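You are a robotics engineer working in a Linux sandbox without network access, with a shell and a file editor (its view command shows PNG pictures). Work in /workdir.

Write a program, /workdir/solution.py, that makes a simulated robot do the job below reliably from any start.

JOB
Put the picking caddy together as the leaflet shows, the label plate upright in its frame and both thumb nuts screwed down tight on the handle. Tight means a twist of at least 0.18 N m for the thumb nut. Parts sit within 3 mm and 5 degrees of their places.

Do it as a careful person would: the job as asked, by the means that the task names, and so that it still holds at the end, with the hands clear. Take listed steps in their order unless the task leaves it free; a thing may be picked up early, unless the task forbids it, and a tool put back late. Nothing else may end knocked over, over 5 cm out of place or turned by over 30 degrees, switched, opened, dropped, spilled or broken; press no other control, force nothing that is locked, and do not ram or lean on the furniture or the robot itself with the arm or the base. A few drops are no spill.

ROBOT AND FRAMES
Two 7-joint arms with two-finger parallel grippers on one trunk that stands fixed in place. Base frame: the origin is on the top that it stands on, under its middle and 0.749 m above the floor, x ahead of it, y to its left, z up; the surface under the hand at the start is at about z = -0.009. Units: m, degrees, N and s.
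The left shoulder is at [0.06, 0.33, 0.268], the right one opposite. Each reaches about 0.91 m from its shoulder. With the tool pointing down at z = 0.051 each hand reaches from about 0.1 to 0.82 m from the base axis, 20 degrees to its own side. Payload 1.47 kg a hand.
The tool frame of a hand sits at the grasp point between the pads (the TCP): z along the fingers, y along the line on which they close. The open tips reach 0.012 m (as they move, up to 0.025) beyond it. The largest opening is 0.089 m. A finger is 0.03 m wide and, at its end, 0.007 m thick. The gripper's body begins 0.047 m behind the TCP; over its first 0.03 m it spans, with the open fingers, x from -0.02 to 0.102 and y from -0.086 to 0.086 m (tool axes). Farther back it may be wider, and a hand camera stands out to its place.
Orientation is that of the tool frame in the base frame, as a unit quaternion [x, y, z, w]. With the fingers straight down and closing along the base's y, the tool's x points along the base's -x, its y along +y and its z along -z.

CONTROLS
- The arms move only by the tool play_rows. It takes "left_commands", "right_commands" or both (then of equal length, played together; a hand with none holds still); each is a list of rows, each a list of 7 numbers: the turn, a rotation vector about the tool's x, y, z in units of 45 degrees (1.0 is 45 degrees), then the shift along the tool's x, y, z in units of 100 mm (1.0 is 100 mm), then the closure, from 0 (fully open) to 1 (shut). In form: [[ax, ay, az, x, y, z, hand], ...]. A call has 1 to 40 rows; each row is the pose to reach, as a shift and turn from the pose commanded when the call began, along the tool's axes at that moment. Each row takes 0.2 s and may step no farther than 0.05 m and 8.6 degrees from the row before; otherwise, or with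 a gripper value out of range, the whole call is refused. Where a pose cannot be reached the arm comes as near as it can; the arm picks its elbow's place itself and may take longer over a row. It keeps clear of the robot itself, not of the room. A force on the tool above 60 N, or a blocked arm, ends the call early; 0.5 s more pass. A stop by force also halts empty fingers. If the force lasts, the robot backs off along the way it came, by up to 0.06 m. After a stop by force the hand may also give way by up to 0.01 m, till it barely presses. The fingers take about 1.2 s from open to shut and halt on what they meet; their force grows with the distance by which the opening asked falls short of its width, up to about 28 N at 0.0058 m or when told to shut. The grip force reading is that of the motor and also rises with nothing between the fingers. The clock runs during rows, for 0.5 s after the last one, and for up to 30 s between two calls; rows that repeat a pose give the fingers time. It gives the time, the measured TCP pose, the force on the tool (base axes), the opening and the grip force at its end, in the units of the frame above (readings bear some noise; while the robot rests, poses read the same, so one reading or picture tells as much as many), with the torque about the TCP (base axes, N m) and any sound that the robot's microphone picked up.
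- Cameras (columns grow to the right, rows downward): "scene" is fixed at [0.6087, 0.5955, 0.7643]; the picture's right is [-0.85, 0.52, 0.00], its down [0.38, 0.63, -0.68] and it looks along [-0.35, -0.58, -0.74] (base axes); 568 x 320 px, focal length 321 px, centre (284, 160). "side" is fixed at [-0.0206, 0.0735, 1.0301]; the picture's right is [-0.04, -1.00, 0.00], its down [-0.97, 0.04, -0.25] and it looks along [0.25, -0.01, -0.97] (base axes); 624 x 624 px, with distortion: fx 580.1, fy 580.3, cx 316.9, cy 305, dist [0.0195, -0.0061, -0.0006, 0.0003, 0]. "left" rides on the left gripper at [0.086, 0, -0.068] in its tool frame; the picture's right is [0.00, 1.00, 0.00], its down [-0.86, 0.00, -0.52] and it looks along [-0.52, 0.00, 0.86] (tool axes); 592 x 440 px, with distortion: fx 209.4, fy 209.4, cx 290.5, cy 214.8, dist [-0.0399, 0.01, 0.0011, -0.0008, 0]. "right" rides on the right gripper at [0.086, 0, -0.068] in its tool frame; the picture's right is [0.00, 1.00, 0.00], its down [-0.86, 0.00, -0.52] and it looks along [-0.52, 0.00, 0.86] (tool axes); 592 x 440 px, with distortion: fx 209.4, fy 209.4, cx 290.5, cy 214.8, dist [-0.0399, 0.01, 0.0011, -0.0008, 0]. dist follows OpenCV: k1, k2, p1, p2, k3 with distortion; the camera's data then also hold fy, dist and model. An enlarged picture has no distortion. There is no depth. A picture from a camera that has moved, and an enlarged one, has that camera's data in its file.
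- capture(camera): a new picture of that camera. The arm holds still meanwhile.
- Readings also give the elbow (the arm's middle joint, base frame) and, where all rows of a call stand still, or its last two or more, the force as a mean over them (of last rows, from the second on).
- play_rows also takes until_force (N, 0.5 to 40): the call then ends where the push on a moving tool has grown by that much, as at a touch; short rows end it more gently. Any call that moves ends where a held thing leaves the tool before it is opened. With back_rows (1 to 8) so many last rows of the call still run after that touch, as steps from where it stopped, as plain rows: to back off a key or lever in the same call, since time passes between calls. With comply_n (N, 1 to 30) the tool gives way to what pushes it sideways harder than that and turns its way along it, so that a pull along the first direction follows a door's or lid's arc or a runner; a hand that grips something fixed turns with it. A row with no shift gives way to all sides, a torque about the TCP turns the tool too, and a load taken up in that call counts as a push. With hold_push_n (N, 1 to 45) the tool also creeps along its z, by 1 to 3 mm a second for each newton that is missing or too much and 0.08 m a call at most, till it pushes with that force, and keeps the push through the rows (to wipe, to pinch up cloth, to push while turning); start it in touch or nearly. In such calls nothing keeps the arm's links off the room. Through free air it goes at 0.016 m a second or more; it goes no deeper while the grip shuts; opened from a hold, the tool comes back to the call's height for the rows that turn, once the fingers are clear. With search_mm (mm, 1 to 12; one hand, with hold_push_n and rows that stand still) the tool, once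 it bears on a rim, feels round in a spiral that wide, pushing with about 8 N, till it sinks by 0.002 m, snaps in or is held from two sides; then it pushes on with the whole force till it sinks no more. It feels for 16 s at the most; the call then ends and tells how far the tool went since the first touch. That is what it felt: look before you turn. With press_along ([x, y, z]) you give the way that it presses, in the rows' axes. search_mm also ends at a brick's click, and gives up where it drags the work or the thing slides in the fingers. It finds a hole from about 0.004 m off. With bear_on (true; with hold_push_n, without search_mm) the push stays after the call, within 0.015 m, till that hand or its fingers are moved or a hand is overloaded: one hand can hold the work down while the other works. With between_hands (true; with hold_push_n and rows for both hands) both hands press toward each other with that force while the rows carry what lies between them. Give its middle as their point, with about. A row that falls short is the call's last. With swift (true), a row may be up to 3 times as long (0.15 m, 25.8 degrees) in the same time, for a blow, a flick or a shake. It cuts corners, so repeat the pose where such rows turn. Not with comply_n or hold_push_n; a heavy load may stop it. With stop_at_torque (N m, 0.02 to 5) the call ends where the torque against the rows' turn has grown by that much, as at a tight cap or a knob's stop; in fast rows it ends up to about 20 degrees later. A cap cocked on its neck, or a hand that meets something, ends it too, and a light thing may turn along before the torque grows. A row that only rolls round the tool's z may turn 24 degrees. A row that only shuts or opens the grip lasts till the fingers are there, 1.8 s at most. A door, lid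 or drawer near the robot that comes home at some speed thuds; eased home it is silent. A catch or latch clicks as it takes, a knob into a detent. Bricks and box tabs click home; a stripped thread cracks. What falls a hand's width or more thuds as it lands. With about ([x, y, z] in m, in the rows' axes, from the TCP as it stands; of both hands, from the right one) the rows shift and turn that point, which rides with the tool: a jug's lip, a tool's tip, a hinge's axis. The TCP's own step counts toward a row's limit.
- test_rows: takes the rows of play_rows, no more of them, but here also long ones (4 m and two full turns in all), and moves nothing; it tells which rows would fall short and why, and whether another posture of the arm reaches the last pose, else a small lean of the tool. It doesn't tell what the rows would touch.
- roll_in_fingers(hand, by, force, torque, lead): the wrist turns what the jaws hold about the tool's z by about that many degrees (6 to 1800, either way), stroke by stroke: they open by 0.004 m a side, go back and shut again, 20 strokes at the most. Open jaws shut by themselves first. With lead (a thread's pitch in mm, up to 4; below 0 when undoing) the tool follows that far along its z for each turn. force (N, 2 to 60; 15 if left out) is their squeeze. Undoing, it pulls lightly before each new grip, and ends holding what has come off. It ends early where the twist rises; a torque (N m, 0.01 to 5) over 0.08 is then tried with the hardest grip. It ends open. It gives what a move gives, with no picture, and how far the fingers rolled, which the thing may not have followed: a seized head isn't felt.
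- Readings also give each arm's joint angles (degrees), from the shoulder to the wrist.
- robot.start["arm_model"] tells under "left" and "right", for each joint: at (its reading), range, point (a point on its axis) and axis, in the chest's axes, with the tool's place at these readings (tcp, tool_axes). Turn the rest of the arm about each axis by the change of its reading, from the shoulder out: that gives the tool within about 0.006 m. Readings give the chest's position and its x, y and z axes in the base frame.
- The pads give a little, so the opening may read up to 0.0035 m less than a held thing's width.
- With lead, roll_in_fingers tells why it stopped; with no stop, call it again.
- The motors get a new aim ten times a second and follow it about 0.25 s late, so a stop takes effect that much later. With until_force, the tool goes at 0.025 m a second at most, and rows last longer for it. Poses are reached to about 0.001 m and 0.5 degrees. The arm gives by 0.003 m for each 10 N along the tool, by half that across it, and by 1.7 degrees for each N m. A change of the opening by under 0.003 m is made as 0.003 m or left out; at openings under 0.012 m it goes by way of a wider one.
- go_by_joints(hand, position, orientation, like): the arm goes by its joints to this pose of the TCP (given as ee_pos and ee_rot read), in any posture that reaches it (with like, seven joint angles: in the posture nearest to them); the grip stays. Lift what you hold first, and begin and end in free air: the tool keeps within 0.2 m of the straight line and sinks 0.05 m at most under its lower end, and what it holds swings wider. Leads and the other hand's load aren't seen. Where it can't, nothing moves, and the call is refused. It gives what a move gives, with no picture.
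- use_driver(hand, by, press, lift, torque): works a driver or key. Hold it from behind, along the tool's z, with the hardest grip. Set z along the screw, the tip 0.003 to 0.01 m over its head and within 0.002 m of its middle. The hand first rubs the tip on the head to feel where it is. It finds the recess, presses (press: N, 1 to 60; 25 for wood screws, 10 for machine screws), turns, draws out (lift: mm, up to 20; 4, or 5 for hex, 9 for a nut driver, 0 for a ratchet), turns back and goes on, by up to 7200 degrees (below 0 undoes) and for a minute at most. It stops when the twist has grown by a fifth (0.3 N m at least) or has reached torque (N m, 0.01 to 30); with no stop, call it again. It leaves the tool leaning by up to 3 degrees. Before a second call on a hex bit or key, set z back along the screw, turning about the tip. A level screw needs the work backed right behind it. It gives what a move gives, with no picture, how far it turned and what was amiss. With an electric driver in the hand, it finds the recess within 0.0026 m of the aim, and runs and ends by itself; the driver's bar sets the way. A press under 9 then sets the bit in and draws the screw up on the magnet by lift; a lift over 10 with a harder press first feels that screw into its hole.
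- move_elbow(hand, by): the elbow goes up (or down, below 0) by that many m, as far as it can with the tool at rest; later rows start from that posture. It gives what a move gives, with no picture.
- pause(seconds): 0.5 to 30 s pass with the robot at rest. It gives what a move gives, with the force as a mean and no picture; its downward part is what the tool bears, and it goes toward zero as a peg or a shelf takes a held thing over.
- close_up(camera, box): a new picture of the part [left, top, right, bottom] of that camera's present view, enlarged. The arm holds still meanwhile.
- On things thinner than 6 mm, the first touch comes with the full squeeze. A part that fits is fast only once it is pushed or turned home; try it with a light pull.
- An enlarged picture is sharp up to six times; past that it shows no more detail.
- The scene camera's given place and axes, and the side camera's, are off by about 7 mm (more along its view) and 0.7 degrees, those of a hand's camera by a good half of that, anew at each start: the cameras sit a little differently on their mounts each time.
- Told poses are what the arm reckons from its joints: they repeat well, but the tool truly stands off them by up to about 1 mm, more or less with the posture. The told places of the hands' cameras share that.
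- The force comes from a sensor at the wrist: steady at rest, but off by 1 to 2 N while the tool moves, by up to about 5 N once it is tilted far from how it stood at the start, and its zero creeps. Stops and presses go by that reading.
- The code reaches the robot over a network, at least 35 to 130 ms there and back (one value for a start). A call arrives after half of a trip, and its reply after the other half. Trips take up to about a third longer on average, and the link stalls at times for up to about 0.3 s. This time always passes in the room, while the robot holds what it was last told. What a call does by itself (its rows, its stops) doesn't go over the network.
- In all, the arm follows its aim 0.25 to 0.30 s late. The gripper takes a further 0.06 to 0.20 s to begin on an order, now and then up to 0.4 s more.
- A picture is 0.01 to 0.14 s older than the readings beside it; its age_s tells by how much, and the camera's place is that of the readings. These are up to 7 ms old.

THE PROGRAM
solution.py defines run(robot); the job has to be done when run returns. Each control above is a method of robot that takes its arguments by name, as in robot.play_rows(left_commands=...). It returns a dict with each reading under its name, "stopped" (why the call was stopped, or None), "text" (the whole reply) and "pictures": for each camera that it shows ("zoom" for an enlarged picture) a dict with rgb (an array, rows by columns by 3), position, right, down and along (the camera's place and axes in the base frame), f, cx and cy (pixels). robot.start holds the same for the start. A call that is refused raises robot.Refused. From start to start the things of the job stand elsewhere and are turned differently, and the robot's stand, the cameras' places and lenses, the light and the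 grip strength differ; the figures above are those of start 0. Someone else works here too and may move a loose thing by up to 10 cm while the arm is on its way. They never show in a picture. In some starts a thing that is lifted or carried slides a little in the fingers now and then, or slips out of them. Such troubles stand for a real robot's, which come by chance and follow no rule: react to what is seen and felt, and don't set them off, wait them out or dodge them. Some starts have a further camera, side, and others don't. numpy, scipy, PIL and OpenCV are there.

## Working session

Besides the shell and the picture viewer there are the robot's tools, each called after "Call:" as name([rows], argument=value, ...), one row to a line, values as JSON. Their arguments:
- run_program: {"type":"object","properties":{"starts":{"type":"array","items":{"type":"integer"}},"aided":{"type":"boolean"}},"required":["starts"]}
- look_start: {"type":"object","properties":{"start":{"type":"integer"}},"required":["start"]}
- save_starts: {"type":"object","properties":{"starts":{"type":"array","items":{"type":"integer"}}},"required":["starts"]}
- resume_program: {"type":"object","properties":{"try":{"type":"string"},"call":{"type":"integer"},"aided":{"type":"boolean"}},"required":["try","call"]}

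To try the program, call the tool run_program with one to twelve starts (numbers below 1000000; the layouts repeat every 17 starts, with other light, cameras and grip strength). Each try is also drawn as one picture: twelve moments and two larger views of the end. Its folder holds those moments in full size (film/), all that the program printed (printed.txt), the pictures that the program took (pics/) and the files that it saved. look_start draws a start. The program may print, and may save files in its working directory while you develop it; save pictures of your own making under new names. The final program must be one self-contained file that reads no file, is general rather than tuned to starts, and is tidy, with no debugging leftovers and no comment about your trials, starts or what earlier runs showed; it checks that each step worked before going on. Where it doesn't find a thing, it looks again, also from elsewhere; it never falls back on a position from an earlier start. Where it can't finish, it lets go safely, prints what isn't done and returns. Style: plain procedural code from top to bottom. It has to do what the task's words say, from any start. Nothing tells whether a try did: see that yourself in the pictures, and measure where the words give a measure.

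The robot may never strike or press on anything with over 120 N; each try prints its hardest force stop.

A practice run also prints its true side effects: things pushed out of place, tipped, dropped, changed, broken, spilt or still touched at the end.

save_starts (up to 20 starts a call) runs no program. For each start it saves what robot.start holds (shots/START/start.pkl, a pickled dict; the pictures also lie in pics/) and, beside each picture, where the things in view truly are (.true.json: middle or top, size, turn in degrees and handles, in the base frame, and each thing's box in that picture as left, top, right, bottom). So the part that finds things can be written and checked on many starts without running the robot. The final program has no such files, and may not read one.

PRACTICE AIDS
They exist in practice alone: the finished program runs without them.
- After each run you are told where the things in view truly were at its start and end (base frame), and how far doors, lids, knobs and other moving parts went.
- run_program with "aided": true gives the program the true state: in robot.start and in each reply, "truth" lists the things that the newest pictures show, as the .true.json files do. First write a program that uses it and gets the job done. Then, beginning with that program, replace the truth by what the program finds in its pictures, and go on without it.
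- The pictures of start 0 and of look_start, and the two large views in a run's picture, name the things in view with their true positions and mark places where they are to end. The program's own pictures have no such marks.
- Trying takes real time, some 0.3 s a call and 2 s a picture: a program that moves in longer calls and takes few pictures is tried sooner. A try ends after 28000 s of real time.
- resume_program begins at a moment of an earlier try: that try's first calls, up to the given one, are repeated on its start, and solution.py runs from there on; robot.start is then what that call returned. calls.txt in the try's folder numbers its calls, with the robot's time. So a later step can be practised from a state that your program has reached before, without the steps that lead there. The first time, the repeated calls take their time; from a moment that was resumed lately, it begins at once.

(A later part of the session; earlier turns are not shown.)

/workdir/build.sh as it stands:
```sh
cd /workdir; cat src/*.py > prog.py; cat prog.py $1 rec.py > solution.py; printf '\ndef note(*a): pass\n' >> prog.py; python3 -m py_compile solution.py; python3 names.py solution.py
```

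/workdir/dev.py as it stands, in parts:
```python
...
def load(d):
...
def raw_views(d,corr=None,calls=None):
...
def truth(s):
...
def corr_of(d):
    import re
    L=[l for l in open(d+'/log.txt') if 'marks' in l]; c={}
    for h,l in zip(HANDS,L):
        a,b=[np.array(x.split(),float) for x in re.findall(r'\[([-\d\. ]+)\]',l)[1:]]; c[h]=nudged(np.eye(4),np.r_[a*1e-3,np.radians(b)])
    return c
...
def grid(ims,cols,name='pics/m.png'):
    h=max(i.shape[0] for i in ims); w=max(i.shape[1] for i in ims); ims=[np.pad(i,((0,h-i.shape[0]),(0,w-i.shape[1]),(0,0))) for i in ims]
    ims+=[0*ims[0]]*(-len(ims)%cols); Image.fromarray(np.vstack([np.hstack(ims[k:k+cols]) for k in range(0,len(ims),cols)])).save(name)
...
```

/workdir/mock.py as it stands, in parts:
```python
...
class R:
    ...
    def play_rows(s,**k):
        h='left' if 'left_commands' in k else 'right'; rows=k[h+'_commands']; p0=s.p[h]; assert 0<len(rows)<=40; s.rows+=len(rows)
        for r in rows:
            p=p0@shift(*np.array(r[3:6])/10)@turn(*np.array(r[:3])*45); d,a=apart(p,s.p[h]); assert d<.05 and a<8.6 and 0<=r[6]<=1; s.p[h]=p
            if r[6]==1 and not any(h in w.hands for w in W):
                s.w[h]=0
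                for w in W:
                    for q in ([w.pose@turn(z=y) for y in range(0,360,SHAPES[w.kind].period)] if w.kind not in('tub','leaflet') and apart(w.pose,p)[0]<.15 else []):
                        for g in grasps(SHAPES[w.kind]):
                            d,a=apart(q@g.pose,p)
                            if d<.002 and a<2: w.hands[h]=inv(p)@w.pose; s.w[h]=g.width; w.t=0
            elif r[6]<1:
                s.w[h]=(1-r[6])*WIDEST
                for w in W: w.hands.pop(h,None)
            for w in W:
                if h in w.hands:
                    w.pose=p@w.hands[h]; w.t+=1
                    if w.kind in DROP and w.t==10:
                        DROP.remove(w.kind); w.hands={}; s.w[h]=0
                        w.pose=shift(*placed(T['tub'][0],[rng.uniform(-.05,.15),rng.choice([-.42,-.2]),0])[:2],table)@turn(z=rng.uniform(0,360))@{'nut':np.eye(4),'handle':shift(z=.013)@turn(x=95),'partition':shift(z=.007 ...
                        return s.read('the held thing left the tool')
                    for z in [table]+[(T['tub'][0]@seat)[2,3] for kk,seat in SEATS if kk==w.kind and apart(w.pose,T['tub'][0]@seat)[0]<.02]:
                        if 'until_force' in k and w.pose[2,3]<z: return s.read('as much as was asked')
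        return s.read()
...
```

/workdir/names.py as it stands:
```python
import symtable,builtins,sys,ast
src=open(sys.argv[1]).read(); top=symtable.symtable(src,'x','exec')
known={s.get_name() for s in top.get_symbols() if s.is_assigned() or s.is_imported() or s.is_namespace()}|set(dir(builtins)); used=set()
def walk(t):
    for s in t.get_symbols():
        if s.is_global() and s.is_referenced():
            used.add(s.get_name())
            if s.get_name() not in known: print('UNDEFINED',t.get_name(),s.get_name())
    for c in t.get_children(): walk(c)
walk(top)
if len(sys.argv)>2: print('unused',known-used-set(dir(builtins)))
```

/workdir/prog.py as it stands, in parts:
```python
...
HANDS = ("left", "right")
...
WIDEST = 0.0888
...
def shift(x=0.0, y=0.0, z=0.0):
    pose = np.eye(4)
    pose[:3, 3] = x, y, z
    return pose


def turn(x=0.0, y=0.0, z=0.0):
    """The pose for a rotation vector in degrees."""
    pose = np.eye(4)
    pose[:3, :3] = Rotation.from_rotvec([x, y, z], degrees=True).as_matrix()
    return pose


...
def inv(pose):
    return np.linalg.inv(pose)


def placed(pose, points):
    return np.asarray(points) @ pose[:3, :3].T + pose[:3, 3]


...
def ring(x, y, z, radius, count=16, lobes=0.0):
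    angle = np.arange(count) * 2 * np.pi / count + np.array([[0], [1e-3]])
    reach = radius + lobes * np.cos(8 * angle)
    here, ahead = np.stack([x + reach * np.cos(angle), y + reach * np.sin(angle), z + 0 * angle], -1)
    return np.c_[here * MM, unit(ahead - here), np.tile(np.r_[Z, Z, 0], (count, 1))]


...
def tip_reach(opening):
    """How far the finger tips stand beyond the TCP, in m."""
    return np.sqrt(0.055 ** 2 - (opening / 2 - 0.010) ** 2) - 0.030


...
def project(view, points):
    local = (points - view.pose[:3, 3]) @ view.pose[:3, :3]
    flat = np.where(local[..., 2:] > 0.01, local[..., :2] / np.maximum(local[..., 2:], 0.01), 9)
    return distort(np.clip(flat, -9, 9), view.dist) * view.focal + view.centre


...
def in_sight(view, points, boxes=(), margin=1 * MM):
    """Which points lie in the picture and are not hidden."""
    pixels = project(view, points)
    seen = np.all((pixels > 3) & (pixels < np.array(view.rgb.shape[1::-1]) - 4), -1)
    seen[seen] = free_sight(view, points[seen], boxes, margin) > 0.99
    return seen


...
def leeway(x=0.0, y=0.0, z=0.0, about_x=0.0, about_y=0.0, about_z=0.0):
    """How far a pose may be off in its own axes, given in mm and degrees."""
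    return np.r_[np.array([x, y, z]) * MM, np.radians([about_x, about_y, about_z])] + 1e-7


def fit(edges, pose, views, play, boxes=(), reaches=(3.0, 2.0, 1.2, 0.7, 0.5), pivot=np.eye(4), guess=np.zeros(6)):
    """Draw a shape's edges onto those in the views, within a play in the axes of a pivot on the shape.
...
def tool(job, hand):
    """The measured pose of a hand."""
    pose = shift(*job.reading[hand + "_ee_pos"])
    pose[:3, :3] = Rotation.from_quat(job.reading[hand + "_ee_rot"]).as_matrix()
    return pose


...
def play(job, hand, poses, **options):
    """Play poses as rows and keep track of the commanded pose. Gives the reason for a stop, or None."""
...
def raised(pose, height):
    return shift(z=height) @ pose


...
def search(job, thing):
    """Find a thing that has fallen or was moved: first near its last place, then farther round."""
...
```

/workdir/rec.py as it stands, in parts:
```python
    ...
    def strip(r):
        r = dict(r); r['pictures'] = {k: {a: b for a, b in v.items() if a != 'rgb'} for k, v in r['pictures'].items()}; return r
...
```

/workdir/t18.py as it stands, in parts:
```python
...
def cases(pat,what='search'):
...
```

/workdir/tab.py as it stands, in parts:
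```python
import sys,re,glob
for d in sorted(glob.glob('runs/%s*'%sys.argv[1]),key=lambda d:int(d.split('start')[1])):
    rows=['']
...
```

```bash
cd /workdir && cat > tb.py <<'E'
import sys,re,glob
# compact story of each run: python3 tb.py RUN
for d in sorted(glob.glob('runs/%s*'%sys.argv[1]),key=lambda d:int(d.split('start')[1])):
    rows=['']; kind=None; ok=0
    for l in open(d+'/log.txt'):
        p=l.split(); t=''
        if len(p)<2: continue
        n=p[0].strip('[]')
        if p[1]=='plan':
            if not rows[-1]: rows[-1]='%s:'%p[2][:4]
            t=' %s@%s%s'%(n,p[3][0].upper(),re.sub(r'\.\d','',p[4]))+('p' if len(p)>5 and re.search(r'\] \d+ 0\.0[5-7]',l) else '')
        elif p[1]=='search': t='s'
        elif p[1]=='verify': t='v'
        elif p[1]=='feel': t='f'
        elif p[1]=='DROP': t=' DROP'
        elif p[1]=='nudge': t=' %s@NUDGE'%n
        elif p[1]=='located': t='='+''.join(p[2:])
        elif 'left the tool' in l and p[1]=='play': t=' SLIP'
        elif p[1]=='SETBACK': t='' if 'slipped' in l else ' <%s>'%re.sub(r'stopped in row \d+ \(\w+ hand\): ','',' '.join(p[3:]))[:34]
        elif p[1]=='refit' and (float(p[-2])<=.27 or float(p[-1])<=.4): t=' %s?%s/%s'%('H' if 'held' in l else p[2][:3],p[-2],p[-1])
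        elif p[1] in('DONE','FAILED'): rows[-1]+=' '+p[1]; rows.append(''); ok+=p[1]=='DONE'
        elif 'CRASH' in l or 'LOST' in l: t=' '+l.strip()[-120:]
        rows[-1]+=t
    print('==',d[5:],'done',ok,'calls',n)
    for r in rows:
        if r and not re.fullmatch(r'\w+:( \d+@\w(seat|table)\d+f?){1,3} DONE',r): print('  '+re.sub(r'((?:sv|s){5,})',lambda m:'s*%d'%m.group(1).count('s'),r)[:int(sys.argv[2]) if len(sys.argv)>2 else 330])
E
python3 tb.py 017
```

```text
== 017_start0 done 8 calls 1538
  divi: 137@Lseat0 DROPsv 178@Lhand20p 199@Rseat5f DONE
  divi: 240@Lseat0 DROPsv 281@Lhand11p 301@Rseat0 DONE
  labe: 400@Lseat6 DROPsvsv <no hand can take it>sv <no hand can take it>sv <no hand can take it>sv <no hand can take it>sv <no hand can take it>svsvsv 1046@Lhand19p <the arm fell short>svsv FAILED
  hand: 1111@Lseat1 DROPsv 1154@Lseat1 DONE
  nut: 1189@Lseat1 DROPsvsvsv 1302@Rseat3 1331@Rseat0 DONE
  nut: 1354@Rseat0 nut?0.02/0.15 <it is not where it was>ssv 1415@Rseat1 DROPsvsv 1489@Rseat1 1518@Rseat1 DONE
== 017_start2 done 6 calls 1933
  divi: 107@Lseat0 SLIPsvsv 171@Lseat1f DONE
  divi: 199@Lseat0 DROPsv <no hand can take it>sv <no hand can take it>sv <no hand can take it>sv <no hand can take it>sv <no hand can take it>sv <no hand can take it>svsv FAILED
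  labe: 1117@Lseat2 DROPsvsv 1183@Lseat2 DONE
  hand: 1213@Lseat0 DROPsv 1256@Lseat0 DONE
  nut: 1291@Lseat0 DROPs*9 <it is nowhere to be seen> FAILED
  nut: 1489@Lseat0 DROPs*9 <no hand can take it>s*9 <it is nowhere to be seen> FAILED
== 017_start8 done 7 calls 1525
  divi: 138@Lseat0 SLIPsvsv 202@Lseat0 DONE
  divi: 231@Lseat0 DROPsvsv 296@Lseat1 <the fingers did not get it>svsv 360@Lseat1 <the fingers did not get it>svsv 424@Lseat1 <the fingers did not get it>svsv 488@Lseat1 <the fingers did not get it>svsv 552@Lhand10 <the arm was blocked (forearm on so> 566@Rseat4 <the arm was blocked; the commanded> 570@Rseat4f DONE
  divi: 612@Lseat0 DROPsvsv <no hand can take it>svsv 819@Rhand21p 842@Lseat4 DONE
  labe: 879@Rseat4 DROPsv 923@Lseat1f DONE
  hand: 957@Rseat0 DROPsv 1000@Rhand12 1025@Lseat0 DONE
  nut: 1080@Rtable11 DROPs*9 <it is nowhere to be seen> FAILED
  nut: 1418@Lseat6 DROPsvssv <there is no free way> <there is no free way> <there is no free way> <there is no free way> <there is no free way> <there is no free way> <there is no free way> <there is no free way> <there is no free way> <there is no free way> <there is no free way> <there is no free way> <there is no free way> FAIL
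== 017_start9 done 7 calls 1822
  divi: 106@Rseat0 DROPsvsv 176@Rhand12p 198@Lseat0 DONE
  divi: 263@Lseat0 DROPsv 304@Lhand12p 325@Rseat1 DONE
  divi: 365@Lseat0 DROPsv 406@Lseat0 DONE
  labe: 434@Lseat0 DROPsv 482@Lhand13p 503@Rseat1f DONE
  hand: 539@Rseat0 DROPsv 582@Rseat1 DONE
  nut: 617@Rseat1 nut?0.02/0.0 <it is not where it was>s*9 <it is nowhere to be seen> FAILED
   <no hand can take it>ssv <no hand can take it>s*9 <no hand can take it>svsssv <no hand can take it>ssv <no hand can take it>ssv <no hand can take it>ssv <no hand can take it>ssv FAILED
== 017_start10 done 6 calls 3229
  part: 69@Rseat0 DROPsv 112@Rseat1 DONE
  divi: 149@Rseat0 DROPsvsv 217@Lseat0 div?0.71/0.0 <it is not where it was>s*7 484@Lhand16p 505@Rseat4 DONE
  divi: 540@Rseat0 DROPsv 585@Lhand11p 606@Rseat1 DONE
  labe: 704@Lseat3 DROPsv <no hand can take it>sv <no hand can take it>sv <no hand can take it>sv <no hand can take it>sv <no hand can take it>sv <no hand can take it>sv FAILED
  hand: 2103@Rseat0 DROPsv 2146@Rseat1 DONE
  nut: 2276@Rtable8 DROPs*5 <no hand can take it>s*9 <no hand can take it>s*9 <it is nowhere to be seen> FAILED
  nut: 3003@Rseat0 DROPs*9 <it is nowhere to be seen> FAILED
== 017_start15 done 5 calls 1159
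  part: 69@Rseat0 DROPsv 124@Lseat1 DONE
  divi: 188@Lseat0 DROPsvsv 253@Lseat0 DONE
  divi: 282@Lseat0 DROPsvsv 347@Lseat1 DONE
  divi: 375@Lseat2 div?0.22/0.0 <it is not where it was>sv 412@Lseat2 DROPs*9 735@Rseat0f DONE
  labe: 776@Lseat5 DROPsv 819@Lhand17p SLIPs*9 1057@Rhand15p SLIP <the held thing left the tool; the > 1072@Lseat7 H?0.08/0.06 <it is not where it was> 1081@Lseat8 H?0.1/0.11 <it is not where it was> 1090@Lseat9 H?0.1/0.1 <it is not where it was> 1099@Lseat10 H?0.09/0.11 <it is not where it was> 1108@Lseat10 H?0.09/0.08 <it is not
== 017_start16 done 4 calls 933
  part: 69@Rseat0 DROPsv 112@Rseat1 DONE
  divi: 212@Lseat0 DROPsv <no hand can take it>sv <no hand can take it>svsvsv <no hand can take it>sv 380@Lseat6 div?0.7/0.31 <it is not where it was>svsv <no hand can take it>svsv <no hand can take it>sv FAILED
  divi: 513@Lseat0 DROPsv 557@Lhand17p 578@Rseat4 DONE
  labe: 614@Rseat3 DROPs*9 889@Lhand12p <the force on the tool passed its l> 901@Lhand11p <the force on the tool passed its l> 904@Lhand11p <the force on the tool passed its l> 907@Lhand12p <the force on the tool passed its l> 910@Lhand15p <the force on the tool passed its l> 913@Lhand16p <the force on the tool passed its l> 916@L
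== 017_start18 done 6 calls 2417
  divi: 138@Lseat0 DROPsv <no hand can take it>sv <no hand can take it>sv <no hand can take it>svsv <no hand can take it>sv <no hand can take it>sv <no hand can take it>svsv FAILED
  divi: 617@Lseat0 DROPsv 673@Lhand17p 694@Rseat0 DONE
  labe: 771@Lseat6 <the arm fell short>s*9 <no hand can take it>s*5 1163@Lseat4 DROPsvsv <no hand can take it>s*9 <no hand can take it>svsv <no hand can take it>svsv <no hand can take it>s*9 FAILED
  hand: 1899@Rseat0 DROPsv 1942@Rhand12 1967@Lseat0 DONE
  nut: 2031@Lseat6 DROPsv 2073@Lseat0 2101@Lseat0 DONE
  nut: 2124@Lseat1 nut?0.05/0.04 <it is not where it was>sv 2163@Rseat1 DROPs*9 <it is nowhere to be seen> FAILED
```

```bash
cd /workdir && cat > t19.py <<'E'
from t18 import *
want=[('017_start0',435),('017_start2',224),('017_start10',757),('017_start16',237),('017_start18',191),('017_start18',1188),('017_start8',256),('017_start15',801),('017_start15',843)]
ims=[]
for c in cases('017*'):
    if (c.d[5:],c.call) in want:
        V=raw_views(c.d,corr_of(c.d),c.C)
        for v in V[::3]:
            u=project(v,np.array(c.truth['centre'])); im=cv2.getRectSubPix(v.rgb,(240,240),tuple(u.astype(float))); im=(255*(im/255)**0.75).astype(np.uint8); cv2.putText(im,'%s %d'%(c.d[14:],c.call),(2,12),0,0.45,(255,255,255)); ims.append(im)
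        ims+=[0*ims[0]]*(len(ims)%2)
grid(ims,6)
E
OMP_NUM_THREADS=1 python3 t19.py; python3 - <<'E'
import pickle
for d,lo,hi in [('017_start0',440,560),('017_start10',760,960),('017_start18',195,270),('017_start2',228,350)]:
    N=[n for n in pickle.load(open('/workdir/runs/%s/notes.pkl'%d,'rb')) if n[1]=='reach' and lo<n[0]<hi]
    print(d,len(N))
    import re,collections
    C=collections.Counter((n[2],re.sub(r'[\d\.]+','#',n[4])[:170]) for n in N)
    for k,v in C.most_common(4): print('  ',v,k)
E
```

```text
017_start0 63
   28 ('right', 'right hand would fall short: row #, # (row #: the arm is stretched; short by # m and # degrees; no clear posture reaches the last pose from here; it does with the tool tu')
   20 ('left', "left hand would fall short: row # (row #: the arm would meet the robot's body; short by # m and # degrees; another posture of the arm reaches the last pose)")
   10 ('left', 'left hand would fall short: row # (row #: joint #, # at its end (# is at the shoulder); short by # m and # degrees; another posture of the arm reaches the last pose)')
   4 ('right', 'right hand would fall short: row #, # (row #: the arm would meet the other arm; short by # m and # degrees; another posture of the arm reaches the last pose)')
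017_start10 137
   52 ('right', 'right hand would fall short: row #, #, # (row #: the arm would meet the other arm; short by # m and # degrees; no clear posture reaches the last pose from here; it does w')
   33 ('left', 'left hand would fall short: row #, # (row #: joint #, # at its end (# is at the shoulder); short by # m and # degrees; no clear posture reaches the last pose from here; i')
   15 ('left', 'left hand would fall short: row #, # (row #: joint #, # at its end (# is at the shoulder); short by # m and # degrees; another posture of the arm reaches the last pose)')
   12 ('left', "left hand would fall short: row #, # (row #: the arm would meet the robot's body; short by # m and # degrees; no clear posture reaches the last pose from here; it does wi")
017_start18 26
   8 ('right', 'right hand would fall short: row #, #, #, # (row #: the arm would meet the other arm; short by # m and # degrees; another posture of the arm reaches the last pose)')
   7 ('right', 'right hand would fall short: row #, #, #, # (row #: the arm would meet the other arm; short by # m and # degrees; no clear posture reaches the last pose from here; it doe')
   5 ('left', "left hand would fall short: row #, # (row #: the arm would meet the robot's body; short by # m and # degrees; no clear posture reaches the last pose from here; it does wi")
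   5 ('left', "left hand would fall short: row #, # (row #: the arm would meet the robot's body; short by # m and # degrees; another posture of the arm reaches the last pose)")
017_start2 90
   19 ('right', 'right hand would fall short: row #, # (row #: the arm would meet the other arm; short by # m and # degrees; another posture of the arm reaches the last pose)')
   18 ('left', "left hand would fall short: row #, # (row #: the arm would meet the robot's body; short by # m and # degrees; no clear posture reaches the last pose from here)")
   17 ('right', 'right hand would fall short: row #, #, # (row #: the arm would meet the other arm; short by # m and # degrees; no clear posture reaches the last pose from here)')
   11 ('right', 'right hand would fall short: row #, #, # (row #: the arm would meet the other arm; short by # m and # degrees; another posture of the arm reaches the last pose)')
```

View /workdir/pics/m.png

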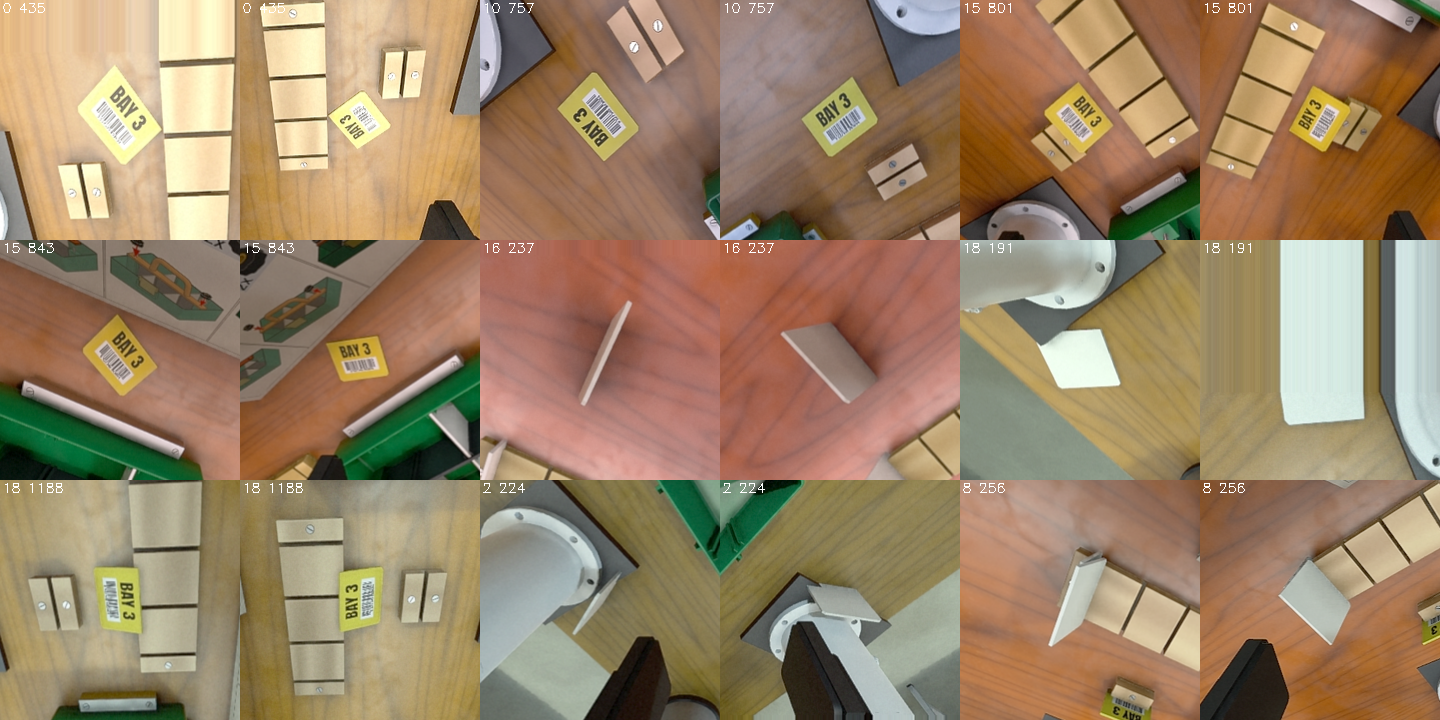

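```bash
cd /workdir && awk -F'[][]' '$2>=552 && $2<=585' runs/017_start8/log.txt | cut -c1-230; echo; awk -F'[][]' '($2>=819 && $2<=832)||($2>=1057&&$2<=1072)' runs/017_start15/log.txt | cut -c1-230; echo;  awk -F'[][]' '($2>=771 && $2<=790)' runs/017_start18/log.txt | cut -c1-230; awk -F'[][]' '($2>=1046 && $2<=1060)' runs/017_start0/log.txt | cut -c1-230; grep -h "gripped 0.0[4-7]" runs/01[67]*/log.txt | cut -c1-80
```

```text
[552]  plan divider left hand10.0 [  0.28  17.61   0.09 164.89 -14.01  -0.5 ] [  0.6  -60.     0.21 150.   -90.    -0.  ] 1 0.003 [0. 0. 0.]
[559]   refit divider  2 [-0.3 -0.4  0.2] [ 0.3  0.3 -0.2] 0.54 0.96
[561]   gripped 0.0028 [-0.1, 0.1, -0.5] [ 0.3 -0.5  0.3]
[563]    play stopped in row 28 (left hand): the arm was blocked (forearm on something outside); the commanded pose is now the measured one 65.7 4.2 [0.8, -0.4, -1.9] 0.0028 []
[563] SETBACK divider stopped in row 28 (left hand): the arm was blocked (forearm on something outside); the commanded pose is now the measured one
[566]  plan divider right seat4.2 [ 0.33 15.24  0.27 72.85 74.67  1.83] [  0.51  58.99   0.07 123.42   0.76 -17.98] 1 0.003 [ 0.  0. 64.]
[568]    play stopped in row 17 (left hand): the arm was blocked; the commanded pose is now the measured one 28.8 5.3 [0.2, 1.5, -1.4] 0.0189 []
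[568] SETBACK divider stopped in row 17 (left hand): the arm was blocked; the commanded pose is now the measured one
[570]  plan divider right seat4.2 [ 0.33 15.53  0.27 72.09 84.66  1.22] [  0.51  58.7    0.07 303.72  -0.34   7.99] 1 0.003 [ 0.  0. 64.]
[577]   refit divider held 2 [1.6 5.9 5.2] [-1.5 -0.4  0.7] 0.39 0.57
[579]   gripped 0.0028 [-2.0, 0.6, 0.1] [ 0.2 -0.2  0.3]
[580]    play  3.4 0.8 [0.8, -0.5, -2.3] 0.0178 []
[583]    play  3.3 0.5 [-0.1, -0.1, -1.0] 0.0178 []

[819]  plan label left hand17.3 [  0.2   33.46   0.02 151.85  -1.92  26.04] [  0.44 -46.04   0.22 101.04 -36.98  25.89] 1 0.061 [ 0.  0. 25.]
[826]   refit label  2 [-1.7  0.2 -0.1] [-0.8  0.5  0.4] 0.62 0.87
[828]   gripped 0.0605 [-0.2, 1.2, -0.6] [ 0.1 -0.8  0.3]
[830]    play stopped in row 20 (left hand): the held thing left the tool; the commanded pose is now the measured one 117.7 26.6 [-0.2, 0.6, -0.7] 0.0007 ['heard: thud']
[830] SETBACK label it slipped out of the fingers
[1057]  plan label right hand15.4 [  0.64  57.24   0.01 280.84   0.93  -1.26] [ 0.32 21.26  0.22 76.76 44.86 -0.04] 1 0.061 [ 0.  0. 25.]
[1065]   refit label  2 [-0.1 -1.6 -0.1] [-0.6  0.7  0.3] 0.5 0.62
[1067]   gripped 0.0605 [-0.1, -1.6, 3.6] [ 0.3 -0.3  1.7]
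[1069]    play stopped in row 33 (right hand): the held thing left the tool; the commanded pose is now the measured one 66.1 40.0 [0.3, -0.4, 0.0] 0.0205 ['heard: thud']
[1069] SETBACK label stopped in row 33 (right hand): the held thing left the tool; the commanded pose is now the measured one
[1072]  plan label left seat7.0 [  0.54 -55.34   0.2  241.73 -52.78 -14.26] [  0.2  -55.68   0.09 150.56  41.85   3.57] 1 0.003 [ 0.  0. 50.]

[771]  plan label left seat6.2 [  0.15   4.06   0.06 267.73 -17.99  -0.56] [  0.27 -62.6    0.09 153.94  18.     0.42] 4 0.003 [ 0.  0. 50.]
[778]   refit label  2 [ 2.1 -0.7 -0.6] [0.  0.  1.1] 0.29 0.97
[779]    play  32.1 1.4 [0.8, 0.1, 0.6] 0.0179 []
[779] SETBACK label the arm fell short
[1046]  plan label left hand19.4 [ 0.2  21.8   0.01 17.39  0.99  0.93] [  0.6  -59.86   0.22 329.86 -44.86  -0.  ] 3 0.061 [ 0.  0. 25.]
[1055]   refit label  2 [ 0.9 -0.1 -0.5] [-1.  -1.3 -0.2] 0.7 0.92
[1056]    play  21.4 1.8 [0.9, 0.9, -0.8] 0.0728 []
[1056] SETBACK label the arm fell short
[187]   gripped 0.064 [0.4, -0.3, 3.0] [ 0.8 -0.2  1. ]
[290]   gripped 0.0736 [0.5, 1.0, 0.3] [-0.3  0.4  0.4]
[493]   gripped 0.064 [-1.3, 0.6, 3.9] [-0.3  0.3  1.2]
[594]   gripped 0.0737 [0.1, -0.5, 0.3] [-0.5 -0.   0.3]
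[828]   gripped 0.0605 [-0.2, 1.2, -0.6] [ 0.1 -0.8  0.3]
[1067]   gripped 0.0605 [-0.1, -1.6, 3.6] [ 0.3 -0.3  1.7]
[566]   gripped 0.0639 [-0.6, -1.1, 3.5] [-0.5 -0.   1. ]
[898]   gripped 0.0603 [-5.7, -0.4, -0.4] [-0.2 -1.  -0.7]
[683]   gripped 0.0736 [2.3, 2.0, 1.3] [-0.5 -0.2  0.5]
[830]   gripped 0.064 [-1.8, -2.5, 3.7] [0.4 0.1 1.5]
[186]   gripped 0.0736 [0.5, -0.7, 3.4] [0.5 0.  0.8]
[313]   gripped 0.0736 [-0.4, 0.2, 3.0] [0.1 0.3 1.7]
[491]   gripped 0.0605 [-0.4, 2.5, 10.0] [-1.5 -1.   1.8]
```

```bash
cd /workdir && OMP_NUM_THREADS=1 python3 - <<'E'
from dev import *
_,log=load('runs/017_start8')
for k in range(560,574):
    n,a,r=log[k]
    if n=='play_rows': print(k+1,list(a)[0],len(list(a.values())[0]),r['stopped'],r['left_ee_pos'],r['left_elbow'],r['left_joint angles'],r['right_ee_pos'],r['right_elbow'])
    else: print(k+1,n)
print([l for l in open('runs/017_start8/log.txt') if 'leaflet' in l or 'found tub' in l])
s,_=load('runs/017_start8'); print(s['arm_model']['left'])
E
```

```text
561 left_commands 4 None [0.3283, 0.4144, 0.0923] [-0.081, 0.5911, 0.2918] [51.7, -87.5, -78.4, 154.3, -66.1, 86.1, 28.9] [0.1912, -0.6865, 0.3208] [-0.018, -0.316, 0.555]
562 test_rows
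563 left_commands 30 stopped in row 28 (left hand): the arm was blocked (forearm on something outside); the commanded pose is now the measured one [0.3731, -0.1641, 0.2689] [0.331, 0.431, 0.1969] [149.1, -103.5, -93.2, 122.9, -120.8, 7.5, 20.8] [0.1917, -0.6865, 0.3202] [-0.018, -0.316, 0.555]
564 right_commands 4 None [0.3714, -0.1667, 0.2684] [0.3318, 0.4279, 0.1992] [149.7, -103.1, -93.4, 122.6, -120.3, 7.0, 20.2] [0.1917, -0.6864, 0.3203] [-0.018, -0.316, 0.555]
565 test_rows
566 test_rows
567 test_rows
568 right_commands 18 stopped in row 17 (left hand): the arm was blocked; the commanded pose is now the measured one [0.3714, -0.1666, 0.2683] [0.3318, 0.4279, 0.1992] [149.7, -103.1, -93.4, 122.6, -120.3, 7.0, 20.2] [0.3778, -0.3136, 0.2801] [0.0679, -0.351, 0.5648]
569 test_rows
570 test_rows
571 test_rows
572 right_commands 5 None [0.3714, -0.1668, 0.2683] [0.3318, 0.4279, 0.1992] [149.7, -103.1, -93.4, 122.6, -120.2, 7.0, 20.2] [0.3748, -0.2863, 0.2718] [0.1002, -0.3599, 0.5609]
573 close_up
574 test_rows
['[65] found tub [ 0.2837  0.0611 -0.0033] 2.4 \n', '[65] found leaflet [ 0.5072  0.1182 -0.0014] -88.7 \n']
{'at': [47.46, -24.85, -12.78, 120.04, -5.4, 84.38, -143.63], 'range': [[-175.0, 175.0], [-116.0, 118.0], [-175.0, 175.0], [-3.0, 181.0], [-175.0, 175.0], [-95.0, 178.0], [-175.0, 175.0]], 'point': [[0.06, 0.33, 0.0], [0.06, 0.33, 0.0], [-0.0232, 0.4207, 0.2659], [0.0167, 0.3943, 0.2874], [0.3016, 0.1936, 0.3302], [0.3016, 0.1936, 0.3302], [0.3628, 0.1486, 0.233]], 'axis': [[0.0, 0.0, -1.0], [0.7368, 0.6761, 0.0], [0.2841, -0.3097, -0.9074], [0.5828, 0.8073, -0.093], [-0.8013, 0.59, 0.0994], [0.593, 0.8052, 0.0007], [0.0008, -0.0014, 1.0]], 'slides': [False, False, False, False, False, False, False], 'tcp': [0.3626, 0.1489, 0.0832], 'tool_axes': [[-1.0, -0.0001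, 0.0008], [-0.0001, 1.0, 0.0014], [-0.0008, 0.0014, -1.0]]}
```

```bash
cd /workdir && OMP_NUM_THREADS=1 python3 - <<'E'
from dev import *
for d,c in [('017_start15',1067),('017_start9',491),('017_start0',290),('017_start15',828)]:
    _,log=load('runs/'+d); print(d,[l[:22] for l in open('runs/%s/log.txt'%d) if ' table ' in l][:1])
    for k in range(c-2,c+2):
        n,a,r=log[k]
        if n=='play_rows':
            h=list(a)[0][:-9]
            print(' ',k+1,len(list(a.values())[0]),r['clock'],r[h+'_ee_pos'],r[h+'_width'],r[h+'_force'],r[h+'_grip_force'],[l[:200] for l in r['text'].split('\n') if not l.startswith(('left','right','chest','clock'))])
    for k in range(c+2,c+14):
        n,a,r=log[k]
        if n=='close_up': print('   ',[(t['centre'],t['tilt']) for t in r['truth'] if t['centre'][2]>0.15 and t['name']!='leaflet']); break
print(tip_reach(0.061),tip_reach(0.073),tip_reach(0.074),tip_reach(0.086))
E
grep -h -A3 "gripped 0.0[4-7]" runs/017*/log.txt | grep "held" | cut -c1-100
```

```text
017_start15 ['[65] table -0.0071 [-2']
  1066 3 1582.0 [0.4053, 0.2038, 0.0125] 0.0734 [0.6, -0.3, -0.1] 0.1 []
  1067 4 1584.0 [0.4054, 0.2048, 0.0148] 0.0605 [-0.1, -1.6, 3.6] 27.1 []
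  1069 38 1591.2 [0.3968, -0.1497, 0.203] 0.0205 [0.3, -0.4, 0.0] 0.8 ['heard: thud', 'stopped in row 33 (right hand): the held thing left the tool; the commanded pose is now the measured one']
    []
017_start9 ['[65] table -0.0028 [-3']
  490 3 755.2 [0.1511, 0.1016, 0.0164] 0.0725 [0.8, 0.4, -0.3] 0.0 []
  491 4 757.1 [0.1516, 0.1002, 0.0176] 0.0605 [-0.4, 2.5, 10.0] 26.9 []
  493 24 762.6 [0.3591, 0.2165, 0.2222] 0.0605 [1.1, 3.1, -2.3] 27.2 []
    [([0.359, 0.203, 0.208], 46)]
017_start0 ['[65] table -0.009 [-2.']
  289 3 439.3 [0.4109, 0.1857, 0.0174] 0.0884 [0.5, 0.9, -0.5] 0.1 []
  290 4 441.3 [0.4108, 0.1857, 0.0174] 0.0736 [0.5, 1.0, 0.3] 27.6 []
  292 18 445.6 [0.3602, -0.1883, 0.2214] 0.0736 [0.4, 0.8, -0.8] 27.6 []
    [([0.36, -0.199, 0.211], 44)]
017_start15 ['[65] table -0.0071 [-2']
  827 3 1169.2 [0.2269, 0.4411, 0.0217] 0.0727 [-0.3, 1.3, -0.8] 0.1 []
  828 4 1171.2 [0.2271, 0.4411, 0.0219] 0.0605 [-0.2, 1.2, -0.6] 27.2 []
  830 25 1176.1 [0.3943, 0.1242, 0.2039] 0.0007 [-0.2, 0.6, -0.7] 1.9 ['heard: thud', 'stopped in row 20 (left hand): the held thing left the tool; the commanded pose is now the measured one']
    []
0.021036751464018552 0.018194916744403662 0.017916594202843764 0.014000000000000005
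[197]   refit divider held 2 [ 0.7 -0.4 -1.6] [0.  0.  0.3] 0.78 0.72
[206]   refit divider held 2 [ 0.2 -0.4  0.2] [-0.   0.2 -0. ] 0.75 0.58
[299]   refit divider held 2 [ 0.4 -0.4 -1.7] [1.  0.4 0.3] 0.83 0.67
[308]   refit divider held 2 [-0.1 -0.2 -0.3] [ 0.  0. -0.] 0.77 0.68
[503]   refit divider held 2 [ 0.7  0.3 -1. ] [-0.  -0.3  0.1] 0.83 0.91
[512]   refit divider held 2 [-0.3 -0.1  0.2] [ 0. -0. -0.] 0.82 0.92
[604]   refit divider held 2 [ 0.3 -0.1 -0.9] [-0.3 -0.1  0. ] 0.85 0.93
[613]   refit divider held 2 [ 0.6 -0.9  0.7] [ 0.2 -0.1 -0.3] 0.79 0.94
[830]    play stopped in row 20 (left hand): the held thing left the tool; the commanded pose is now
[1069]    play stopped in row 33 (right hand): the held thing left the tool; the commanded pose is n
[1069] SETBACK label stopped in row 33 (right hand): the held thing left the tool; the commanded pos
[576]   refit divider held 2 [-0.3 -0.3 -0.5] [-0.1  0.2 -0.1] 0.75 0.74
[585]   refit divider held 2 [ 0.5 -0.6  0.5] [ 0.1  0.2 -0.1] 0.74 0.52
[692]   refit divider held 2 [ 1.9  2.6 -1.1] [ 0.1  0.2 -0. ] 0.68 0.97
[701]   refit divider held 2 [ 0.9  1.7 -1.3] [-0.3  0.2  0.4] 0.68 0.64
[840]   refit divider held 2 [-0.1  1.1  0.9] [-0.1  4.2  0. ] 0.72 0.56
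[196]   refit divider held 2 [-1.3 -0.6 -0.1] [ 0.   0.2 -0.6] 0.75 0.97
[205]   refit divider held 2 [-0.2  0.  -0.3] [-0.1 -0.  -0. ] 0.72 0.97
[323]   refit divider held 2 [ 0.2  0.1 -0.7] [-0.1  0.2 -0.7] 0.77 0.96
[332]   refit divider held 2 [ 0.4  0.  -0.5] [-0.2 -0.3 -0.1] 0.72 0.96
[501]   refit label held 2 [ 0.8  0.3 -0.9] [ 0.3  0.6 -0.1] 0.66 0.92
```

```bash
cd /workdir && cat > x3.py <<'E'


def run(robot):
    job = SimpleNamespace(robot=robot, reading=robot.start, opening={"left": 0, "right": WIDEST}, held=None)
    job.aim = {hand: tool(job, hand) for hand in HANDS}
    hand = "left"
    def tell():
        r = robot.close_up(camera=hand, box=[150, 150, 430, 360])
        for t in r.get("truth") or []:
            if t["name"] == "label plate": print(job.reading["clock"], (placed(inv(tool(job, hand)), t["centre"]) * 1e3).round(1), t["tilt"], job.reading[hand + "_width"])
    tell()
    for k in range(10):
        play(job, hand, [raised(job.aim[hand], 0.02) @ turn(y=3 * (k > 3))] * 2); tell()
E
sh build.sh x3.py
```

```text
(no output)
```

Call:
resume_program(try="017_start15", call=828, aided=true)

```text
start 15: the program ran to its end; ended at 1182 s after 21 calls; force stops 0; side effects: caddy label is still touched; picture: runs/018_start15/film.png
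truly, at the start (base frame, m): long partition middle [0.378, -0.083, 0.032], turned -85.0 degrees; short divider middle [0.283, 0.531, 0.031], turned 5.0 degrees; short divider middle [0.288, 0.481, 0.031], turned 5.0 degrees; short divider middle [0.292, 0.431, 0.031], turned 5.0 degrees; short divider middle [0.296, 0.381, 0.031], turned 5.0 degrees; label plate middle [0.182, 0.426, 0.024], turned -85.0 degrees; carry handle middle [0.109, -0.12, 0.026], turned -83.0 degrees; thumb nut middle [0.116, 0.093, 0.002], turned 46.0 degrees; thumb nut middle [0.304, -0.044, 0.002], turned 77.0 degrees; leaflet middle [0.553, 0.154, 0.126], turned -81.0 degrees; caddy tub middle [0.25, 0.181, 0.039], turned -85.0 degrees
truly, at the end (base frame, m): long partition middle [0.253, 0.182, 0.031], turned -85.0 degrees; short divider middle [0.218, 0.136, 0.03], turned -175.0 degrees; short divider middle [0.21, 0.22, 0.032], turned 6.0 degrees; short divider middle [0.203, 0.258, 0.0], turned -81.0 degrees; short divider middle [0.296, 0.143, 0.03], turned 6.0 degrees; label plate middle [0.224, 0.441, 0.205], turned -85.0 degrees; carry handle middle [0.109, -0.12, 0.026], turned -83.0 degrees; thumb nut middle [0.116, 0.093, 0.002], turned 46.0 degrees; thumb nut middle [0.304, -0.044, 0.002], turned 77.0 degrees; caddy tub middle [0.249, 0.181, 0.039], turned -85.0 degrees
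[21] 1181.9 [-0.2  0.1 17.1] 98 0.0605
```

```bash
cd /workdir && cat runs/018_start15/log.txt; awk -F'[][]' '($2>=735 && $2<=776)' runs/017_start15/log.txt | cut -c1-200; grep "verify" runs/017_start15/log.txt | awk -F'[][]' '($2>=438 && $2<=736)' | cut -c1-120
```

```text
[1] 1171.2 [ 0.5  0.3 17.5] 116 0.0605
[3] 1172.3 [ 0.8  0.4 17.3] 116 0.0605
[5] 1173.3 [ 0.4  0.9 17.6] 116 0.0605
[7] 1174.4 [ 0.8 -0.  17.4] 116 0.0605
[9] 1175.5 [ 1.   0.8 17.3] 116 0.0605
[11] 1176.5 [ 0.6  0.6 17.4] 113 0.0605
[13] 1177.6 [ 0.9  0.1 17.6] 110 0.0605
[15] 1178.7 [ 0.9  0.3 17.6] 107 0.0605
[17] 1179.8 [ 0.8  0.1 17.4] 104 0.0605
[19] 1180.8 [ 0.1  0.2 17.3] 101 0.0605
[21] 1181.9 [-0.2  0.1 17.1] 98 0.0605
[735]  plan divider right seat0.9 [  0.6   67.2    0.06 118.21  -0.15  -0.57] [  0.57  74.79   0.06 110.53  -0.    -0.  ] 1 0.003 [ 0.  0. 64.]
[742]   refit divider  2 [-1.  -1.2  0.3] [ 0.   0.  -0.4] 0.55 0.7
[744]   gripped 0.0029 [0.5, 0.3, -0.1] [-0.3 -0.2  0.2]
[750]   refit tub  4 [ 0.1 -2.2  0. ] [-0.   0.  -0.4] 0.48 0.96
[752]   refit divider held 2 [ 0.  -0.4 -0. ] [ 0. -0.  0.] 0.46 0.9
[753]   spy hover [-4.  -1.5 -0.9] tilt 1 in tub [-44.6  46.  129.1]
[754]   down [-0.2 -0.2 65.1] [0.5, -0.2, 0.3] [0.05, 0.11, -0.03]
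[755]   feel [ 5.2 -0.3  2.6] [0.2, -0.4, 0.7]
[762]   refit divider  2 [-0.1  0.3  1.8] [-0.   0.   0.2] 0.72 0.68
[763]   spy in [-0.  -1.2 -1.3] tilt 2 in tub [-39.8  43.6  39.1]
[763] DONE divider
[776]  plan label left seat5.2 [  0.16  39.76   0.06 238.78 -29.67  -4.45] [  0.2  -55.4    0.09 150.28  29.89   2.55] 2 0.003 [ 0.  0. 50.]
[450]   verify [0.295 0.227 0.029] [ 0.01 -0.    1.  ] 4 [0.37, 0.26]
[492]   verify [0.298 0.139 0.03 ] [-0.99  0.12 -0.01] 4 [0.11, 0.08]
[516]   verify [0.294 0.148 0.032] [-0.08  0.13  0.99] 4 [0.29, 0.14]
[540]   verify [ 0.463  0.316 -0.002] [-0.01 -1.    0.01] 4 [0.25, 0.25]
[594]   verify [ 0.108  0.357 -0.   ] [-0.01  1.   -0.06] 3 [0.31, 0.3]
[618]   verify [0.272 0.149 0.03 ] [0.01 0.21 0.98] 4 [0.12, 0.11]
[642]   verify [0.454 0.315 0.035] [-0.01  0.57 -0.82] 4 [0.33, 0.27]
[719]   verify [ 0.104 -0.297 -0.001] [ 0.03 -1.   -0.03] 3 [0.25, 0.11]
```

```bash
cd /workdir && cp -r src src_v3 && cat > t20.py <<'E'
from t18 import *
# measure the nut's underside
d='runs/017_start2'; _,log=load(d)
V=raw_views(d,corr_of(d),[1492,1495,1517,1520,1523]); 
for v in V: print(v.call,[(t['centre'],t['tilt'],t['yaw'],t.get('size')) for t in v.truth if t['name']=='thumb nut'])
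c=np.array([0.531,0.055,-0.001]); V=[v for v in V if in_sight(v,c[None])[0]]
star=ring(0,0,0,13.5,48,1.0)
pose,s=max((fit(star,shift(*c)@shift(z=.004)@turn(z=y),V[:2],leeway(3,3,3,0,0,20)) for y in range(0,45,8)),key=lambda r:r[1]); print(pose[:3,3],s,[l[:22] for l in open(d+'/log.txt') if ' table ' in l][:1])
for name,R in (('hub',np.arange(6.4,8.1,.4)),('hole',np.arange(2.8,4.5,.3))):
  for r in R: print(name,round(r,1),[round(fit(ring(0,0,z,r,28),pose,V[:2],leeway(),reaches=(.3,))[1],2) for z in (2.5,3,3.5,4,4.5,5)])
E
OMP_NUM_THREADS=1 python3 t20.py | sed 's/np.float64//g'
```

```text
1492 [([0.488, 0.043, -0.001], 0, 23.0, [0.029, 0.029, 0.016]), ([0.531, 0.055, -0.001], 180, -62.0, [0.029, 0.029, 0.016])]
1495 [([0.488, 0.043, -0.001], 0, 23.0, [0.029, 0.029, 0.016]), ([0.531, 0.055, -0.001], 180, -62.0, [0.029, 0.029, 0.016])]
1517 [([0.48, -0.07, -0.001], 180, -22.0, [0.029, 0.029, 0.016]), ([0.531, 0.055, -0.001], 180, -62.0, [0.029, 0.029, 0.016])]
1520 [([0.48, -0.07, -0.001], 180, -22.0, [0.029, 0.029, 0.016]), ([0.531, 0.055, -0.001], 180, -62.0, [0.029, 0.029, 0.016])]
1523 [([0.48, -0.07, -0.001], 180, -22.0, [0.029, 0.029, 0.016]), ([0.531, 0.055, -0.001], 180, -62.0, [0.029, 0.029, 0.016])]
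[0.5312 0.0546 0.0042] 0.5491986976989693 ['[65] table -0.0071 [-2']
hub 6.4 [(0.1), (0.02), (0.01), (0.01), (0.01), (0.04)]
hub 6.8 [(0.17), (0.14), (0.03), (0.0), (0.06), (0.13)]
hub 7.2 [(0.16), (0.2), (0.27), (0.21), (0.18), (0.18)]
hub 7.6 [(0.16), (0.27), (0.34), (0.37), (0.42), (0.21)]
hub 8.0 [(0.22), (0.23), (0.34), (0.32), (0.2), (0.3)]
hole 2.8 [(0.06), (0.01), (0.06), (0.23), (0.09), (0.05)]
hole 3.1 [(0.14), (0.11), (0.3), (0.11), (0.07), (0.04)]
hole 3.4 [(0.26), (0.4), (0.11), (0.06), (0.04), (0.07)]
hole 3.7 [(0.3), (0.2), (0.12), (0.01), (0.03), (0.27)]
hole 4.0 [(0.13), (0.15), (0.23), (0.15), (0.31), (0.18)]
hole 4.3 [(0.08), (0.12), (0.27), (0.74), (0.41), (0.14)]
```

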